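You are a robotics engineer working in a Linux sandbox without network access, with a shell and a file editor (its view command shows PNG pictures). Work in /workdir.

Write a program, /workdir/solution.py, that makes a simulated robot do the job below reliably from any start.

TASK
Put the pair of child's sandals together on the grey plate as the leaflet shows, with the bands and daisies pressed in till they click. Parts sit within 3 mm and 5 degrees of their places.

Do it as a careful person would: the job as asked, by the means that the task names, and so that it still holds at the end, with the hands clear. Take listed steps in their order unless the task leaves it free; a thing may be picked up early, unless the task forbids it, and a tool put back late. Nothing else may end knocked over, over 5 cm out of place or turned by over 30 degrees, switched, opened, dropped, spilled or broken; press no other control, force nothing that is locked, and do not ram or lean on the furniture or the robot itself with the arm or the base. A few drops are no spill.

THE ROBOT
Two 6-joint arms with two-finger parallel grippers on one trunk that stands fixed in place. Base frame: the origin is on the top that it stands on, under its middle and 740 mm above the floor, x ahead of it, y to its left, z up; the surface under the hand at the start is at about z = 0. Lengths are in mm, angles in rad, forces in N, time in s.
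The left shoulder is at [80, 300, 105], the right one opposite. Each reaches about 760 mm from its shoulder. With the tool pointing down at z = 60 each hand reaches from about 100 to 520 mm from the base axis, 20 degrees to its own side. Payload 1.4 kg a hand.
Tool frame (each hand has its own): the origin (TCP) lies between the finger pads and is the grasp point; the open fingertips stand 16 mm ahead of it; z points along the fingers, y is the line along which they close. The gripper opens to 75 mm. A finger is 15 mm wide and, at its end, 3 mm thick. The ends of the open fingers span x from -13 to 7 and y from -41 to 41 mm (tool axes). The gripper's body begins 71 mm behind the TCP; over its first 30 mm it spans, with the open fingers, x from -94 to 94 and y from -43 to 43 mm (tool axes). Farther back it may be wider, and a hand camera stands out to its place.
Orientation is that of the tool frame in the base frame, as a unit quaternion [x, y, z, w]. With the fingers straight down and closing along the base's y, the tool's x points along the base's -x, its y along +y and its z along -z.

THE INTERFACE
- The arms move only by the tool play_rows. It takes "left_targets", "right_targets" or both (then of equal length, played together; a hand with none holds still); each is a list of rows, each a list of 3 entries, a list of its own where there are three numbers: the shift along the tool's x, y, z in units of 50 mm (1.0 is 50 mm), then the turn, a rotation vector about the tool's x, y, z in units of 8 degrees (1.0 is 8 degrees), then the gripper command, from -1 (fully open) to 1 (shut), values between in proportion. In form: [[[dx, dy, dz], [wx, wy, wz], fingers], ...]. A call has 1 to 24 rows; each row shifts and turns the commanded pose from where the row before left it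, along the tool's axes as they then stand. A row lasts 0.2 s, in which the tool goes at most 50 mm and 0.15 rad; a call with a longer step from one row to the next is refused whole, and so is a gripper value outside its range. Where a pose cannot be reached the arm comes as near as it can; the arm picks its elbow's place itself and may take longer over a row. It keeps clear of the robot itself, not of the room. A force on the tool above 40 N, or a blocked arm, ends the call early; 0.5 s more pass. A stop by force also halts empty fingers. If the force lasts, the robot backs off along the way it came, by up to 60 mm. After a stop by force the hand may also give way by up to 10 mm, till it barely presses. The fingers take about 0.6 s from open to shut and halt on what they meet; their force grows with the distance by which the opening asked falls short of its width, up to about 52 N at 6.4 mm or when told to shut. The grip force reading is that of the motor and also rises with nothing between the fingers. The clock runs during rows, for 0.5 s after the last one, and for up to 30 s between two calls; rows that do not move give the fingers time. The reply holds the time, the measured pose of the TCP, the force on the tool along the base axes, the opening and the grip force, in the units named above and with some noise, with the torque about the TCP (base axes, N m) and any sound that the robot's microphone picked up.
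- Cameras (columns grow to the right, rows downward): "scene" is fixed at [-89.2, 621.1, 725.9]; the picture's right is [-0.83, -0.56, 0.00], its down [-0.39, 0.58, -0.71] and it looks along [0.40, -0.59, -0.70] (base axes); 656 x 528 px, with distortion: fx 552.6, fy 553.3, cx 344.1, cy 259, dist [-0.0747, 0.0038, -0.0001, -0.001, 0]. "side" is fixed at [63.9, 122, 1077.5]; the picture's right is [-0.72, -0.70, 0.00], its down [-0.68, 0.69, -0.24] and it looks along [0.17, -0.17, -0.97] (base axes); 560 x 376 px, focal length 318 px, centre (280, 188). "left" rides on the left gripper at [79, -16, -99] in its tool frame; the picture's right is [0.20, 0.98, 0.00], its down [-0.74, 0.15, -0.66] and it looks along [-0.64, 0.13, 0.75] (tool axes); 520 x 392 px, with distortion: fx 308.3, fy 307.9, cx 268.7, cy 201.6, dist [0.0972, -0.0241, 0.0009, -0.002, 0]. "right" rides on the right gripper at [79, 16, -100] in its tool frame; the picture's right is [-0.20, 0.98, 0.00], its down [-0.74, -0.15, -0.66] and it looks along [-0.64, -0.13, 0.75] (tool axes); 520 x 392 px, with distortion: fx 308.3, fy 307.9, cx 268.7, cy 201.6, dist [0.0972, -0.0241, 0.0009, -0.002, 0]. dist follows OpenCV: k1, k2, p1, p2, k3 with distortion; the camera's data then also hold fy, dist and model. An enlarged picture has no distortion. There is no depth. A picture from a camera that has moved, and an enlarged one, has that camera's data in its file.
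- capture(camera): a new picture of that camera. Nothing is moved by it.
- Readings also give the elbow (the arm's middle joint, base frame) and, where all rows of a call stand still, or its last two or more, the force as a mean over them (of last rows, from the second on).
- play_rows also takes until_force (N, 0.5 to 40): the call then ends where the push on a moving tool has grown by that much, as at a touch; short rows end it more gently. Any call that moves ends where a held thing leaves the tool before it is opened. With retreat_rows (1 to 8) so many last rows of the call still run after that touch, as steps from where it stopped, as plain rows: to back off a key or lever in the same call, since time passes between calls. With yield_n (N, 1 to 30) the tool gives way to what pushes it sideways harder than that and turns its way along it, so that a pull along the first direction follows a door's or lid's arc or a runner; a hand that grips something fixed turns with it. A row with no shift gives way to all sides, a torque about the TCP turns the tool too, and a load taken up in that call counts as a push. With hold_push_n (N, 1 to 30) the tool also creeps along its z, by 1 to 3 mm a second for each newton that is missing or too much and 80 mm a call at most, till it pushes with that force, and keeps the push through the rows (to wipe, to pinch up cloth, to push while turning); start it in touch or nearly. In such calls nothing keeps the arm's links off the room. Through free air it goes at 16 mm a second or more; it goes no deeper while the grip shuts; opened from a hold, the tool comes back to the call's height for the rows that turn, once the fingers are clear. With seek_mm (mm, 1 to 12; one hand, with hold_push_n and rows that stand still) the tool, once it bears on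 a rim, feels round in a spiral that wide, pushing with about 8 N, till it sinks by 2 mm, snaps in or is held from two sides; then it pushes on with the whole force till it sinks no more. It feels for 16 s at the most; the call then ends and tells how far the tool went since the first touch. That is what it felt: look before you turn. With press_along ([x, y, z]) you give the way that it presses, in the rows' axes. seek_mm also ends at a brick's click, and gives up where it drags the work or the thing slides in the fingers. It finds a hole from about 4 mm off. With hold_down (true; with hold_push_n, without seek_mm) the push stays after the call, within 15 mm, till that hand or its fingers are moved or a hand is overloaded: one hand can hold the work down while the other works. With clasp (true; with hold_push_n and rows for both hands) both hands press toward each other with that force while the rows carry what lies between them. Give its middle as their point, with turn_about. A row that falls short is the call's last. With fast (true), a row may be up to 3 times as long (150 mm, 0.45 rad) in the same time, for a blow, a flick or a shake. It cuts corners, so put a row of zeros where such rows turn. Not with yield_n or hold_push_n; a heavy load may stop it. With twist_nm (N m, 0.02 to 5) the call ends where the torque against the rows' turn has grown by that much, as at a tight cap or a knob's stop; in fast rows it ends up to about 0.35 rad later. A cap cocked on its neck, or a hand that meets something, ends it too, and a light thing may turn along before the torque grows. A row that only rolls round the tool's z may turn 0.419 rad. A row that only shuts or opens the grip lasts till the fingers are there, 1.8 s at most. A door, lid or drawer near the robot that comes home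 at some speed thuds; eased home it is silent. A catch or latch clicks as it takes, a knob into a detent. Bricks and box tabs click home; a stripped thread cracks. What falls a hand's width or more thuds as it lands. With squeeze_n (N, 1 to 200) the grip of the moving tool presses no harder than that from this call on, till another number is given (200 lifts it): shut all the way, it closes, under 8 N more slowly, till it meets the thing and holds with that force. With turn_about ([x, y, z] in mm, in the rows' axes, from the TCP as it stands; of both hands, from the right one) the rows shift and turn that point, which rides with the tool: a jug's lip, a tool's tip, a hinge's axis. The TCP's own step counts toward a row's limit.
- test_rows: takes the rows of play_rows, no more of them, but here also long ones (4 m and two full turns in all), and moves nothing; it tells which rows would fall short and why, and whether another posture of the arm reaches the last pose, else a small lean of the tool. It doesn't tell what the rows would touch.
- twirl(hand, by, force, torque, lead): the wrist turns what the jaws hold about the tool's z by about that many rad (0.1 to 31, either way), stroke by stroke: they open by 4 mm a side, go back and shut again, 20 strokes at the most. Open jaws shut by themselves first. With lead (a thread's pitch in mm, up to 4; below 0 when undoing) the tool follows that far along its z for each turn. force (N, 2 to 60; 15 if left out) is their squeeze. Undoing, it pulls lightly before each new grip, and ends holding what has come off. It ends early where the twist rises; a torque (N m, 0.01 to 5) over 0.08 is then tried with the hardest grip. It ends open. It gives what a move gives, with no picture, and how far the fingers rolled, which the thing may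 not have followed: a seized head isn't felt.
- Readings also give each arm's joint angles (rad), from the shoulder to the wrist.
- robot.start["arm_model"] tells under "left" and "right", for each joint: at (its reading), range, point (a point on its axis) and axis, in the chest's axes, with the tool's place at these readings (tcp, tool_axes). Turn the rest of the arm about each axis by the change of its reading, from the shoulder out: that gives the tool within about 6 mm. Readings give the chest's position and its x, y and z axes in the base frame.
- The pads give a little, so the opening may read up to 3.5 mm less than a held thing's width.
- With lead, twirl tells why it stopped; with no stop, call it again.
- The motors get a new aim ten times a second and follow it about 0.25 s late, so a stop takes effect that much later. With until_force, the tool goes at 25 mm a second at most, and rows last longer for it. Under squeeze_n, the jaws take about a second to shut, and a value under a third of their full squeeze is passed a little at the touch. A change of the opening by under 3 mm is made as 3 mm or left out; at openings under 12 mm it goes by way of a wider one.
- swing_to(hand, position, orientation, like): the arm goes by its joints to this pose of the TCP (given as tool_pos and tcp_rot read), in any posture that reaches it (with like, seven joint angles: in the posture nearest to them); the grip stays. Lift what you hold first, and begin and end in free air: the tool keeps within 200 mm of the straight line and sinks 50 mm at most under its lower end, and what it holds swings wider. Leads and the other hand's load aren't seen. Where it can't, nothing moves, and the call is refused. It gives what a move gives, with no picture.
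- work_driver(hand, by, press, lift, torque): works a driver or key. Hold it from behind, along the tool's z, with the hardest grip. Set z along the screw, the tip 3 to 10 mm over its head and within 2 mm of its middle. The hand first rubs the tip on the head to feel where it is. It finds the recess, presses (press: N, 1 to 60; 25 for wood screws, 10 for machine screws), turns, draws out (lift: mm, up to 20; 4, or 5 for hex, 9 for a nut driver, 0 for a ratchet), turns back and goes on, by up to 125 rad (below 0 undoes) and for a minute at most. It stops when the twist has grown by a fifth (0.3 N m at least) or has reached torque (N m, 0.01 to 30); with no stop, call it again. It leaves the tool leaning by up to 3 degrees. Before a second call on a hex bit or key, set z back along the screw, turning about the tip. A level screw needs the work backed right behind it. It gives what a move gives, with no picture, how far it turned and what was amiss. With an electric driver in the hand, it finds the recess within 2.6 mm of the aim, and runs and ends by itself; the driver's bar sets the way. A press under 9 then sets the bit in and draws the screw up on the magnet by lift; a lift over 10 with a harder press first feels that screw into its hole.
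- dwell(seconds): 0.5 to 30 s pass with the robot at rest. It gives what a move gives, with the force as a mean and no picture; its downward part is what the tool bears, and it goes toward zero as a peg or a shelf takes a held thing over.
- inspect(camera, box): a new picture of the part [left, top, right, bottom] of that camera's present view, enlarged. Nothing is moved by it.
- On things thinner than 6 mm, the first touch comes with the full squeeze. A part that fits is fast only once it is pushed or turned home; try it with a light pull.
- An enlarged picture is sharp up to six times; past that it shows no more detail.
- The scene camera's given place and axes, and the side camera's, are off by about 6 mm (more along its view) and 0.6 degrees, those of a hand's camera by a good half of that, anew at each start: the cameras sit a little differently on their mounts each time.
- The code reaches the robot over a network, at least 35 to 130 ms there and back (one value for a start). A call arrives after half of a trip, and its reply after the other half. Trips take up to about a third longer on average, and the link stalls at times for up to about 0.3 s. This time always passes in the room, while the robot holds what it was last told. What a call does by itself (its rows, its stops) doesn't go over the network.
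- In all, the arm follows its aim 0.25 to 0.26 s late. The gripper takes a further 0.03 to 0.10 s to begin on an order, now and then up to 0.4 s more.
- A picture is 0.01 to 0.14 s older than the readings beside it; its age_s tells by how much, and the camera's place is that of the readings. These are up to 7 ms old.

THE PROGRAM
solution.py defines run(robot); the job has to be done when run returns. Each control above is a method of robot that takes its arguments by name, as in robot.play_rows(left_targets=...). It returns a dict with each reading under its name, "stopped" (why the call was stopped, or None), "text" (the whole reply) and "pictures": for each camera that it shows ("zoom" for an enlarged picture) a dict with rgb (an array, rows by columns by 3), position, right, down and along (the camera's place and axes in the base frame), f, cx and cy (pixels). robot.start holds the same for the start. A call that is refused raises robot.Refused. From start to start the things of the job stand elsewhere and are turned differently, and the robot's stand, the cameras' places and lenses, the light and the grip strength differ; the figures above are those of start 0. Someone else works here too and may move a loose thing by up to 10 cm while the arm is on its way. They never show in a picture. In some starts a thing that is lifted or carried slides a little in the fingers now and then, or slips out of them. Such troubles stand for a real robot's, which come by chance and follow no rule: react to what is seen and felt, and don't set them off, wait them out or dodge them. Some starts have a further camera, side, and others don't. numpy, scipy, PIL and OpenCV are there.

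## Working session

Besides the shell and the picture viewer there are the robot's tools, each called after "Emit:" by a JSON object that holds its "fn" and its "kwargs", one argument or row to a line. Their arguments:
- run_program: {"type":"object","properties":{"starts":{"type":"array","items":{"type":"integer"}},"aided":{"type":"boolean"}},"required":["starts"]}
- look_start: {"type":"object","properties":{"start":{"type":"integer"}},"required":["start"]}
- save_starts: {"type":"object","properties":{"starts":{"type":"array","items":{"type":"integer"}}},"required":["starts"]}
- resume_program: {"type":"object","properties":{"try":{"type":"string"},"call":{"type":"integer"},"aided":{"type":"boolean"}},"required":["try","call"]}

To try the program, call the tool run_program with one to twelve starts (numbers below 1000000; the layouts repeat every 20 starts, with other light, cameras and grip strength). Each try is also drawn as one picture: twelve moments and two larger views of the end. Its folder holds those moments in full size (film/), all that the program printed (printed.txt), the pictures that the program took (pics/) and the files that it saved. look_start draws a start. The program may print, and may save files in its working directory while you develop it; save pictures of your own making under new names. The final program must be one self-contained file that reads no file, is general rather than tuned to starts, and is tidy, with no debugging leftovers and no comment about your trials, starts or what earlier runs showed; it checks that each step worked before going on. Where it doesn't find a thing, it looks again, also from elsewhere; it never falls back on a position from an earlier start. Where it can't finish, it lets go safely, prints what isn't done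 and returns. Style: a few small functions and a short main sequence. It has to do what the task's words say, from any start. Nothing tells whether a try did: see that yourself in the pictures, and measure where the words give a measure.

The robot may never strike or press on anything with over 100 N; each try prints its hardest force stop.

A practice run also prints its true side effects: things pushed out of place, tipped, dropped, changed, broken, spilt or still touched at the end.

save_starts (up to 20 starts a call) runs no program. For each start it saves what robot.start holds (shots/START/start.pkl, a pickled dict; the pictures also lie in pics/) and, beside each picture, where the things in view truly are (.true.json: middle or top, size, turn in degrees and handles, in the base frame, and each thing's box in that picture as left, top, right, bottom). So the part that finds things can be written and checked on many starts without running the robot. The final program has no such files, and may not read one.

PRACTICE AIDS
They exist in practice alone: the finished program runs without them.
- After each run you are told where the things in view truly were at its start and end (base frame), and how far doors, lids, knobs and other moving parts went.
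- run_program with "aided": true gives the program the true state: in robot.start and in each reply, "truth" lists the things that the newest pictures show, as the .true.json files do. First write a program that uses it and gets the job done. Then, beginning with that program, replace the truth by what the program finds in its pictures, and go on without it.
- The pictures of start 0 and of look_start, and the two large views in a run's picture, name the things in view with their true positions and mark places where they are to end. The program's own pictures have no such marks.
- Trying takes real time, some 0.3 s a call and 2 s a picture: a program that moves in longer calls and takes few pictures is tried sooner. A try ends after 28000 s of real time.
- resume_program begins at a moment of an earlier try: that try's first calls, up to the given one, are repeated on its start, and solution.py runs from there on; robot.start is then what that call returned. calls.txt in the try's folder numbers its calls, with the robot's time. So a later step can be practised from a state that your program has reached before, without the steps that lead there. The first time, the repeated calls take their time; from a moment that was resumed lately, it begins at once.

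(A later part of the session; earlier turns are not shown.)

```bash
cd /workdir; cat src/b_shapes.py
```

```text
# ---------------------------------------------------------------- the shapes of the things (left sandal; x to the toe)

OUTLINE = np.array([
    (104.9, 6.8), (100.4, 15.3), (96, 19.9), (87.8, 26.2), (78.6, 31.4), (70.7, 34.9), (61.4, 37.3), (50.4, 39),
    (35.6, 40.4), (27, 39.9), (14.1, 38.2), (4.1, 36.4), (-7.7, 33.3), (-15.8, 32.3), (-25.7, 32), (-43.7, 30.2),
    (-51.7, 29.5), (-65.6, 29.5), (-76.6, 29.9), (-82.5, 28.8), (-93.5, 25.2), (-98.8, 21.1), (-101.8, 17.8),
    (-104.8, 10.9), (-104.9, -7.9), (-102, -15.6), (-96.2, -21.6), (-89, -25.2), (-77.7, -27.9), (-67.6, -27.8),
    (-58.6, -27.4), (-27.7, -24.1), (-16.7, -23.7), (-8.8, -24.9), (9, -31.5), (23, -36.4), (33.9, -39.4),
    (42.1, -40.1), (54.2, -40.1), (62.2, -39.8), (70.3, -38.5), (77.4, -36.4), (88.4, -31.4), (95.2, -26.9),
    (101.2, -20.9), (104.9, -13.6)])
HOLES = np.array([(-71.1, 1.35), (52.55, -.8), (-6.1, 27.4), (-6.2, -19.1), (33.8, 33.9), (33.55, -32.8),
                  (68.6, 27.6), (76.3, -31.7)])
PINS = np.array([(-103, 23.6), (-103, -21.8), (93.5, 28.2), (97, -30.8)])
THICKNESS = {'tread': 7., 'cork': 14., 'footbed': 5.}
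PLATE_TOP, SOLE_OFFSET, RAIL_TOP = 8., 49.1, 16.
ARCHES = {'instep': (2, 28.58, 19.4, 26.4), 'middle': (4, 34.04, 8.8, 22.), 'toe': (6, 29.85, 5.6, 16.1)}
COLOURS = {'instep': 'teal', 'middle': 'yellow', 'toe': 'pink', 'daisy': 'pale'}
BAND_WIDTH, BAND_WALL, PEG_LENGTH, SOCKET_TOP = 16., 3.15, 12., 29.5
PETAL, DAISY_THICKNESS, DAISY_PEG = (7.2, 5.2), 6., 6.
FINGER = np.array([(16, 6.3, -5, 1.2, 1.2), (15, 7, -6, 1.75, 1.75), (-4.5, 7.6, -25, 4.95, 7.7),
                   (-30, 8.6, -53, 11.5, 17), (-46, 9.3, -98, 16, 24)])


def circle(radius, n=16):
    angles = np.arange(n) * 2 * np.pi / n
    return radius * np.c_[np.cos(angles), np.sin(angles)]


def rectangle(x0, x1, y0, y1):
    return np.array([(x1, y1), (x0, y1), (x0, y0), (x1, y0)], float)


def at_height(outline, z):
    return np.c_[outline, np.full(len(outline), z)]


def prism(outline, bottom, top):
    return np.array([at_height(outline, bottom), at_height(outline, top)])


def spindle(centre, profile):
    return np.array([at_height(circle(radius, 12) + centre, z) for radius, z in profile])


def along(start, end, spacing):
    n = int(np.ceil(length(end - start) / spacing))
    return start + (np.arange(n)[:, None] + .5) / n * (end - start)


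def fill(polygon, spacing):
    """Points that cover a flat polygon and its border."""
    border = np.vstack([polygon] + [along(a, b, spacing) for a, b in zip(polygon, np.roll(polygon, -1, 0))])
    first = unit(polygon[1] - polygon[0])
    axes = np.array([first, unit(np.cross(first, np.cross(polygon, np.roll(polygon, -1, 0)).sum(0)))])
    flat = ((polygon - polygon[0]) @ axes.T).astype(np.float32)
    grid = itertools.product(*[np.arange(a + spacing / 2, b, spacing) for a, b in zip(flat.min(0), flat.max(0))])
    inner = [p for p in grid if cv2.pointPolygonTest(flat, p, False) > 0]
    return np.vstack([border, polygon[0] + np.reshape(inner, (-1, 2)) @ axes])


def thin_out(points, spacing):
    return points[np.unique(np.round(points / spacing), axis=0, return_index=True)[1]]


def painted_rim(outline, z, spacing):
    """Edge points (place, direction, outward, normals of two faces) of a figure on a level face."""
    points, up = at_height(outline, z), np.array([0, 0, 1.])
    sense = np.sign(cv2.contourArea(outline.astype(np.float32), oriented=True))
    return np.array([(p, unit(b - a), sense * np.cross(unit(b - a), up), up, up * 0)
                     for a, b in zip(points, np.roll(points, -1, 0)) for p in along(a, b, spacing)])


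class Shape:
    """A solid made of stacks of rings, with the coloured rims and the holes that a camera can find on it."""

    def __init__(self, pieces, spacing, rims=(), holes=()):
        self.faces, self.spacing, self.rims, self.holes = [], spacing, list(rims), np.reshape(holes, (-1, 4))
        for rings in pieces:
            faces = [rings[0][::-1], rings[-1]]
            faces += [np.array([a[i - 1], a[i], b[i], b[i - 1]]) for a, b in zip(rings, rings[1:]) for i in range(len(a))]
            volume = sum(face[0] @ np.cross(face, np.roll(face, -1, 0)).sum(0) for face in faces)
            self.faces += [face if volume > 0 else face[::-1] for face in faces]
        self.normals = unit(np.array([np.cross(face, np.roll(face, -1, 0)).sum(0) for face in self.faces]))
        self.corners = np.vstack(self.faces)
        self.ends = np.cumsum([len(face) for face in self.faces])
        self.cloud = thin_out(np.vstack([fill(face, spacing) for face in self.faces]), spacing * .7)
        self.centre = self.cloud.mean(0)
        self.radius = length(self.corners - self.centre).max()

    def edges(self):
        seen, points = {}, []
        for face, normal in zip(self.faces, self.normals):
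            for a, b in zip(face, np.roll(face, -1, 0)):
                other = seen.get((tuple(b), tuple(a)))
                seen[tuple(a), tuple(b)] = normal
                if other is not None and other @ normal < .9999:
                    points += [(p, unit(b - a), unit(normal + other), normal, other) for p in along(a, b, self.spacing)]
        return np.array(points)


def sole_shape(kind, side):
    outline, holes, top = OUTLINE * (1, SIDE[side]), HOLES * (1, SIDE[side]), THICKNESS[kind]
    slab = prism(outline, 0, top)
    if kind == 'tread':
        posts = [spindle(hole, [(4, top), (4, 22), (2, 25)]) for hole in holes[:2]]
        return Shape([slab] + posts, 4, [('white', painted_rim(outline, top, 4))])
    radii = [4.15] * 2 + [2. if kind == 'cork' else 2.7] * 6
    rims = [('bright', painted_rim(outline, top, 4))] if kind == 'footbed' else []
    return Shape([slab], 4, rims, np.c_[at_height(holes, top), radii])


def peg_places(kind, side):
    """The two pegs of a band in the frame of the sole."""
    first = ARCHES[kind][0]
    return HOLES[first:first + 2] * (1, SIDE[side])


def arch(kind, side, n=25):
    """The middle line of a band's arch and the outward normals along it."""
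    _, across, middle, rise = ARCHES[kind]
    span = np.diff(peg_places(kind, side), axis=0)[0]
    angles = np.linspace(-1, 1, n) * np.arccos((2 - middle) / rise)
    y, z = across * np.sin(angles), middle + rise * np.cos(angles)
    normals = unit(np.c_[0 * y, np.sin(angles) / across, np.cos(angles) / rise])
    return np.c_[y * span[0] / span[1], y, z], normals


def band_shape(kind, side):
    line, normals = arch(kind, side)
    section = rectangle(-1, 1, -1, 1) * (BAND_WIDTH / 2, BAND_WALL / 2)
    pegs = peg_places(kind, side) - peg_places(kind, side).mean(0)
    pieces = [np.array([[p + (u, 0, 0) + v * normal for u, v in section] for p, normal in zip(line, normals)])]
    pieces += [prism(rectangle(-8, 8, -3.7, 3.7) + peg, 0, 2.5) for peg in pegs]
    if kind == 'toe':
        pieces.append(prism(rectangle(-5.9, 5.9, -5.9, 5.9), line[:, 2].max(), SOCKET_TOP))
    leather = Shape(pieces, 2)
    pieces += [spindle(peg, [(.6, -PEG_LENGTH), (2, 3.5 - PEG_LENGTH), (2, 0)]) for peg in pegs]
    shape = Shape(pieces, 2, [(COLOURS[kind], leather.edges())], [(0, 0, SOCKET_TOP, 2)] if kind == 'toe' else ())
    shape.coloured = leather
    return shape


def daisy_shape():
    angles = np.linspace(-1.28, 1.28, 8)[:-1]
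    petal = np.c_[PETAL[0] + PETAL[1] * np.cos(angles), PETAL[1] * np.sin(angles)]
    outline = np.vstack([petal @ turn('z', (k + .5) * np.pi / 3)[:2, :2].T for k in range(6)])
    flower = prism(outline, 0, DAISY_THICKNESS)
    eye = spindle((0, 0), [(4.5, DAISY_THICKNESS), (4, DAISY_THICKNESS + 1.5)])
    petals, rim = Shape([flower], 2), Shape([eye], 1.5).edges()
    rims = [('white', painted_rim(outline, DAISY_THICKNESS, 2)), ('pale', petals.edges()), ('eye', rim)]
    shape = Shape([flower, eye, spindle((0, 0), [(.8, -DAISY_PEG), (2, -3.5), (2, 0)])], 2, rims)
    shape.coloured = petals
    return shape


def plate_shape():
    slab = prism(rectangle(-117.2, 117.2, -99.1, 99.1), -PLATE_TOP, 0)
    prints = np.vstack([painted_rim((OUTLINE + (0, SOLE_OFFSET)) * (1, s), 0, 4) for s in (1, -1)])
    pins = [spindle((pin + (0, SOLE_OFFSET)) * (1, s), [(3.7, 0), (3.5, 4), (1, 8)]) for pin in PINS for s in (1, -1)]
    shape = Shape([slab] + pins, 4, [('dark', prints), ('grey', Shape([slab], 6).edges())])
    return shape


def board_shape(side):
    """A parts board with its rails and holders, in the frame of the cork platform that lies on it."""
    blocks = [(-108, 192, -154, 156, 8), (120, 133, -56, -43, 21)]
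    blocks += [(169, 188, y0, y1, 22) for y0, y1 in ((80, 138), (-30, 41), (-144, -66))]
    blocks += [(x, x + 9, y - half, y + half, RAIL_TOP) for y in (-100, 0, 100) for x, half in ((-74, 16), (41, 25))]
    return Shape([prism(rectangle(*block[:4]) * (1, SIDE[side]), -RAIL_TOP, block[4] - RAIL_TOP) for block in blocks], 4)


def leaflet_shape():
    sheet = apply(turn('y', -60 * DEGREE), prism(rectangle(0, 297, -210, 210), -2, 0))
    shape = Shape([sheet], 4)
    shape.rims = [('pale', shape.edges()[::3])]
    return shape


def finger_rings(sign, opening=0.):
    """A finger as sections across the tool's z."""
    return np.array([at_height(np.array([(front, thin), (back, thick), (back, 0), (front, 0)]) * (1, sign), z)
                     for z, front, back, thin, thick in FINGER]) + (0, sign * opening * .507, 0)


def finger_shape(sign):
    shape = Shape([finger_rings(sign)[:3]], 1.5)
    edges = shape.edges()
    shape.rims = [('dark', edges[(edges[:, 0, 0] > 5) & (edges[:, 0, 2] > -4) & (edges[:, 0, 1] * sign > .3)])]
    return shape


def gripper_pieces(side, opening):
    """The corners of the convex pieces of a gripper: the fingers, their slides, the motor and the camera."""
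    def box(*ranges):
        return np.array(list(itertools.product(*ranges)), float)

    half, y = max(opening / 2 + 30, 46), -16 * SIDE[side]
    fingers = [np.vstack(finger_rings(sign, opening)[part]) for sign in (1, -1) for part in ([0, 1, 2], [2, 3], [3, 4])]
    return fingers + [box((-100, 11), (-half, half), (-46, -64)), box((-100, 12), (-46, 46), (-64, -92)),
                      box((-100, -8), (-37, 37), (-92, -185)), box((-10, 90), (y - 14, y + 14), (-112, -145)),
                      box((68, 108), (y - 18, y + 18), (-90, -130))]


def make_shapes():
    shapes = {'plate': plate_shape(), 'leaflet': leaflet_shape(), 1: finger_shape(1), -1: finger_shape(-1)}
    for side in SIDE:
        shapes.update({(kind, side): sole_shape(kind, side) for kind in THICKNESS})
        shapes.update({(kind, side): band_shape(kind, side) for kind in ARCHES})
        shapes.update({('daisy', side): daisy_shape(), ('board', side): board_shape(side)})
    return shapes
```

```bash
cd /workdir; cat src/c_vision.py
```

```text
# ---------------------------------------------------------------- estimates

class Offsets:
    """Six estimated numbers that are expected to be near a given value."""

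    def __init__(self, spread, expected=0.):
        self.spread, self.expected = np.ones(6) * spread, np.ones(6) * expected
        self.value = self.expected.copy()

    def error(self):
        return self.value - self.expected

    def step(self, change):
        self.value = self.value + change


class Pose:
    """An estimated pose that is expected to stay near where it was set."""

    def __init__(self, T, spread):
        self.T, self.expected, self.spread = T, T, np.array(spread, float)

    def error(self):
        return six(inv(self.expected) @ self.T)

    def step(self, change):
        self.T = self.T @ nudge(change)


def spread(mm, degrees):
    return np.r_[np.ones(3) * mm, np.ones(3) * degrees * DEGREE]


FREE, LEVEL = spread(50, 40), spread((50, 50, .2), (.1, .1, 40))
PLAY = (.002, .001, .001, .002, .003, .003)


class Arm:
    """What the pictures have shown of how an arm truly stands for its readings."""

    def __init__(self, side, mount):
        self.side, self.given_mount, self.foot = side, mount, shift(60, 300 * SIDE[side])
        self.stand = Pose(self.foot @ nudge((0, 0, 0, .003 * SIDE[side], -.012, 0)), (9, 3, 1.5, .003, .004, 1e-6))
        self.offsets = Offsets((.008, .008, .01, .03, .028, .04), (-.005, .002, .005, 0, 0, 0))
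        self.sag = Offsets((1e-6, .001, .002, .008, .008, 1e-6), (0, .0005, .001, .007, .017, 0))
        self.mount = Pose(mount, (2.5, 2.5, 5, .005, .005, .004))

    def unknowns(self):
        return [self.stand, self.offsets, self.sag, self.mount]

    def bend(self, q):
        return self.offsets.value + self.sag.value * weight_torques(self.side, q)

    def base(self):
        return self.stand.T @ inv(self.foot)


class Posture:
    """An arm at one moment."""

    def __init__(self, arm, q, opening):
        self.arm, self.q, self.opening = arm, q, opening
        self.play, self.load = Offsets(PLAY), weight_torques(arm.side, q)
        self.joints = joint_twists(arm.side, q)

    def tool(self):
        angles = self.q + self.arm.offsets.value + self.arm.sag.value * self.load + self.play.value
        return self.arm.base() @ links(self.arm.side, angles)[-1]

    def effects(self):
        return [(self.play, self.joints), (self.arm.offsets, self.joints), (self.arm.sag, self.joints * self.load),
                (self.arm.stand, twists(self.arm.stand.T))]


class Body:
    """A thing and its pose: in the base frame, or in the frame of the tool that holds it."""

    def __init__(self, kind, side, shape, T, sure=FREE):
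        self.kind, self.side, self.shape, self.holder = kind, side, shape, None
        self.pose = Pose(T, sure)

    def where(self, postures=None):
        return postures[self.holder].tool() @ self.pose.T if self.holder else self.pose.T

    def effects(self, postures):
        carried = postures[self.holder].effects() if self.holder else []
        return [(self.pose, twists(self.where(postures)))] + carried


# ---------------------------------------------------------------- pictures

def camera_pose(picture):
    axes = np.c_[picture['right'], picture['down'], picture['along']]
    return frame(Rotation.from_matrix(axes).as_matrix(), picture['position'])


def sample(image, uv):
    uv = uv.astype(np.float32)
    flat = uv.reshape(-1, uv.shape[-2], 2)
    values = cv2.remap(image, flat[..., 0], flat[..., 1], cv2.INTER_LINEAR, borderMode=cv2.BORDER_CONSTANT)
    return values.reshape(uv.shape[:-1] + image.shape[2:])


def disc(radius):
    return cv2.getStructuringElement(cv2.MORPH_ELLIPSE, (2 * int(np.ceil(radius)) + 1,) * 2)


def grow(mask, pixels):
    return cv2.dilate(mask, disc(pixels))


def ramp(value, low, high):
    return np.clip((value - low) / (high - low), 0, 1)


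def colour_map(rgb, name):
    """A picture in which things of the named colour stand out."""
    r, g, b = np.moveaxis(np.log(rgb + 10), -1, 0)
    maps = {'white': lambda: 2 * b, 'bright': lambda: r + g, 'dark': lambda: -r - g,
            'pale': lambda: ramp(-np.hypot(r - g, g - b - .02), -.24, -.06) * ramp(g, 4.3, 4.7),
            'grey': lambda: ramp(r + b - 2 * g, -.3, -.05),
            'teal': lambda: ramp(b - r, .2, .7),
            'yellow': lambda: ramp(g - b - 1.5 * abs(r - g - .12), .3, .8),
            'eye': lambda: ramp(g - b - 1.5 * abs(r - g - .12), .1, .7),
            'pink': lambda: ramp(r - g + 1.2 * (b - g), .15, .7)}
    return maps[name]().astype(np.float32)


class View:
    """A picture of a hand's camera, freed of distortion, with the postures of the arms at that time."""

    def __init__(self, picture, side, postures, balance=1.):
        self.side, self.postures, self.arm = side, postures, postures[side].arm
        self.focal = np.array([picture['f'], picture.get('fy', picture['f'])])
        self.centre = np.array([picture['cx'], picture['cy']]) - .5
        self.rgb = picture['rgb'].astype(np.float32) * np.float32(balance)
        self.size = self.rgb.shape[1::-1]
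        self.blind = np.zeros(self.rgb.shape[:2], np.uint8)
        if 'dist' in picture:
            K = np.c_[np.r_[np.diag(self.focal), [[0, 0]]], np.r_[self.centre, 1]]
            maps = cv2.initUndistortRectifyMap(K, np.array(picture['dist'], float), None, K, self.size, cv2.CV_32FC1)
            self.rgb = cv2.remap(self.rgb, *maps, cv2.INTER_CUBIC, borderMode=cv2.BORDER_REPLICATE).clip(0)
            self.blind = cv2.remap(self.blind, *maps, cv2.INTER_NEAREST, borderValue=1)
        self.blind[[0, -1]] = self.blind[:, [0, -1]] = 1
        self.maps = {}

    def camera(self):
        return self.postures[self.side].tool() @ self.arm.mount.T

    def effects(self):
        return self.postures[self.side].effects() + [(self.arm.mount, twists(self.camera()))]

    def relative(self, body):
        return inv(self.camera()) @ body.where(self.postures)

    def pixels(self, points):
        """The pixels of points given in the camera's frame."""
        return points[..., :2] / np.maximum(points[..., 2:], 10) * self.focal + self.centre

    def project(self, points):
        return self.pixels(apply(inv(self.camera()), points))

    def rays(self, uv):
        local = np.concatenate([(uv - self.centre) / self.focal, np.ones(uv.shape[:-1] + (1,))], -1)
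        return unit(local) @ self.camera()[:3, :3].T

    def on_level(self, uv, z):
        eye, rays = self.camera()[:3, 3], self.rays(uv)
        return eye + rays * ((z - eye[2]) / np.minimum(rays[..., 2], -1e-3))[..., None]

    def map(self, name):
        if name not in self.maps:
            level = colour_map(cv2.GaussianBlur(self.rgb, (0, 0), .7), name)
            if name in ('teal', 'yellow', 'pink'):
                level = cv2.morphologyEx(level, cv2.MORPH_CLOSE, disc(self.focal[0] / 220))
            self.maps[name] = level
        return self.maps[name]

    def draw(self, shape, T, mask=None):
        """The mask of a shape whose pose in the camera's frame is T."""
        mask = np.zeros_like(self.blind) if mask is None else mask
        points = apply(T, shape.corners)
        corners = np.round(self.pixels(points) * 16).astype(np.int32)
        facing = ((shape.normals @ T[:3, :3].T) * points[shape.ends - 1]).sum(1) < 0
        for i in np.flatnonzero(facing):
            cv2.fillPoly(mask, [corners[shape.ends[i] - len(shape.faces[i]):shape.ends[i]]], 1, shift=4)
        return mask

    def grippers(self):
        mask = np.zeros_like(self.blind)
        for posture in self.postures.values():
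            T = inv(self.camera()) @ posture.tool()
            for piece in gripper_pieces(posture.arm.side, posture.opening):
                points = apply(T, piece)
                if points[:, 2].min() > 20 or (posture.arm is self.arm and points[:, 2].max() > 60):
                    cv2.fillConvexPoly(mask, cv2.convexHull(np.round(self.pixels(points)).astype(np.int32)), 1)
        return mask

    def clear(self, covers=(), margin=1.5):
        """The pixels that neither a gripper nor one of the covering bodies hides."""
        mask = self.grippers()
        for body in covers:
            if self.sees(body):
                self.draw(body.shape, self.relative(body), mask)
        return 1 - (grow(mask, margin * self.focal[0] / 140) | grow(self.blind, 3))

    def sees(self, body):
        centre = apply(self.relative(body), body.shape.centre)
        reach = 1.5 * body.shape.radius * self.focal[0] / max(centre[2], 10)
        return centre[2] > 20 and (abs(self.pixels(centre) - np.divide(self.size, 2)) < np.divide(self.size, 2) + reach).all()


# ---------------------------------------------------------------- measuring and fitting

class Sighting:
    """Points of a body, each with a line in a picture on which it was seen to lie."""

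    def __init__(self, view, body, found, expected):
        self.view, self.body, self.expected = view, body, expected
        self.points, self.uv, self.normals, self.weights = [np.concatenate(part) for part in zip(*found)]

    def misses(self):
        uv = self.view.pixels(apply(self.view.relative(self.body), self.points))
        return ((uv - self.uv) * self.normals).sum(1)

    def agreement(self, pixels=1.):
        return self.weights[abs(self.misses()) < pixels].sum()

    def equations(self, tolerance):
        C = self.view.camera()
        world = apply(self.body.where(self.view.postures), self.points)
        local = apply(inv(C), world)
        misses = ((self.view.pixels(local) - self.uv) * self.normals).sum(1)
        slope = self.normals * self.view.focal / local[:, 2:]
        slope = np.c_[slope, -(slope * local[:, :2]).sum(1) / local[:, 2]] @ C[:3, :3].T
        J = np.c_[slope, np.cross(world, slope)]
        weights = self.weights / (1 + (misses / tolerance) ** 2) ** 2 / max(tolerance, .7) ** 2
        return J.T @ (J * weights[:, None]), J.T @ (misses * weights)


NOTHING = (np.zeros((0, 3)), np.zeros((0, 2)), np.zeros((0, 2)), np.zeros(0))


def find_rim(view, shape, T, colour, rim, clear, reach):
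    """Looks across each visible edge for the step out of the body's colour."""
    points = apply(T, rim[:, 0])
    tangent, outward, first, second = np.moveaxis(rim[:, 1:] @ T[:3, :3].T, 1, 0)
    front = [(normal * points).sum(1) < 0 for normal in (first, second)]
    uv = view.pixels(points)
    normals = unit(view.pixels(points + .1 * tangent) - uv)[:, ::-1] * (1, -1)
    normals *= np.sign((normals * (view.pixels(points + .1 * outward) - uv)).sum(1))[:, None]
    keep = (front[0] != front[1]) & (points[:, 2] > 20) & (sample(clear, uv) > 0)
    if colour == 'eye':
        keep &= T[:3, 2] @ unit(T[:3, 3]) < -.3
    elif rim[:, 4].any():
        keep &= sample(view.draw(getattr(shape, 'coloured', shape), T), uv + 2 * normals) == 0
    if not keep.any():
        return NOTHING, 0
    uv, normals = uv[keep], normals[keep]
    steps = np.arange(-reach - 3, reach + 3.1, .5)
    lines = uv[:, None] + steps[:, None] * normals[:, None]
    level = sample(view.map(colour), lines)
    change = length(gaussian_filter1d(sample(view.rgb, lines), 1.5, axis=1, order=1))
    score = np.clip(np.roll(level, 4, 1) - np.roll(level, -4, 1), 0, .7) * (sample(clear, lines) > 0)
    score *= (change >= np.roll(change, 1, 1)) & (change >= np.roll(change, -1, 1)) & (abs(steps) <= reach)
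    best = (score * change ** .5 / (1 + (steps / reach) ** 2)).argmax(1)
    i = np.arange(len(uv))
    before, peak, after = [change[i, (best + k) % len(steps)] for k in (-1, 0, 1)]
    offset = steps[best] + .25 * np.clip((after - before) / np.maximum(2 * peak - before - after, 1e-6), -1, 1)
    good = score[i, best] > .12
    return (rim[keep, 0][good], (uv + offset[:, None] * normals)[good], normals[good], np.ones(good.sum())), len(uv)


def find_holes(view, shape, T, clear, reach):
    """Finds the middle of each visible hole from its dark disc and then from its rim."""
    found, expected = [NOTHING], 0
    rays, radii = at_height(circle(1, 24), 0), np.arange(-1.6, 1.61, .1)
    for *place, radius in shape.holes:
        local = apply(T, place)
        if T[:3, 2] @ unit(local) > -.25 or not sample(clear, view.pixels(apply(T, place + radius * rays))).all():
            continue
        expected += 16
        middle, wide = np.array(place), min(reach * local[2] / view.focal[0], 12)
        grid = np.arange(-wide - 2 * radius, wide + 2 * radius, .5)
        patch = middle + np.stack(np.broadcast_arrays(grid[None], grid[:, None], 0), -1)
        dark = sample(view.map('dark'), view.pixels(apply(T, patch)))
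        blob = cv2.GaussianBlur(dark, (0, 0), 1.2 * radius) - cv2.GaussianBlur(dark, (0, 0), 3 * radius)
        middle = patch.reshape(-1, 3)[(blob * (length(patch - middle) <= wide + .5)).argmax()]
        for _ in range(3):
            lines = middle + rays[:, None] * (radius + radii)[:, None]
            light = sample(view.rgb, view.pixels(apply(T, lines))).mean(-1)
            rise = gaussian_filter1d(light, 2, axis=1, order=1)
            weights = np.maximum(rise - .6 * rise.max(1, keepdims=True), 0) + 1e-9
            offsets = weights @ radii / weights.sum(1)
            move = 2 * offsets @ rays / len(rays)
            middle = middle + move
        round_enough = (offsets - rays @ move).std() < .3 and abs(offsets.mean()) < .6
        if round_enough and np.median(light[:, 0] / light[:, -1].clip(1)) < .85:
            found.append((np.array([place] * 2), view.pixels(apply(T, [middle] * 2)), np.eye(2), np.full(2, 8.)))
    return found, expected


def measure(view, body, clear, reach):
    T = view.relative(body)
    found, expected = find_holes(view, body.shape, T, clear, reach)
    for colour, rim in body.shape.rims:
        edges, count = find_rim(view, body.shape, T, colour, rim, clear, reach)
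        found.append(edges)
        expected += count
    return Sighting(view, body, found, expected)


def solve(sightings, unknowns, tolerance, rounds=2):
    """Changes the unknowns so that the bodies' points fall where they were seen."""
    index = {id(unknown): slice(6 * i, 6 * i + 6) for i, unknown in enumerate(unknowns)}
    stiffness = np.concatenate([unknown.spread for unknown in unknowns]) ** -2
    for _ in range(rounds):
        H, g = np.diag(stiffness), stiffness * np.concatenate([unknown.error() for unknown in unknowns])
        for sighting in sightings:
            effect = np.zeros((6, len(g)))
            for sign, effects in ((1, sighting.body.effects(sighting.view.postures)), (-1, sighting.view.effects())):
                for unknown, twist in effects:
                    if id(unknown) in index:
                        effect[:, index[id(unknown)]] += sign * twist
            curvature, gradient = sighting.equations(tolerance)
            H += effect.T @ curvature @ effect
            g += effect.T @ gradient
        for unknown, change in zip(unknowns, np.linalg.solve(H, -g).reshape(-1, 6)):
            unknown.step(change)


def plays(views):
    return list({id(p.play): p.play for view in views for p in view.postures.values()}.values())


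def track(views, bodies, unknowns, reaches=(10, 6, 4, 2.5), covers=lambda view, body: ()):
    """Measures and fits in turn, each time nearer to the expected edges."""
    pairs = [(view, body, view.clear(covers(view, body))) for view in views for body in bodies if view.sees(body)]
    sightings = []
    for reach in reaches:
        sightings = [measure(view, body, clear, reach) for view, body, clear in pairs]
        solve(sightings, unknowns, reach / 3)
    return sightings


def support(sightings, body, pixels=1.):
    """The share of a body's expected edges that were found in place, and their number."""
    own = [s for s in sightings if s.body is body]
    agreeing = sum(s.agreement(pixels) for s in own)
    return agreeing / max(sum(s.expected for s in own), 1), agreeing
```

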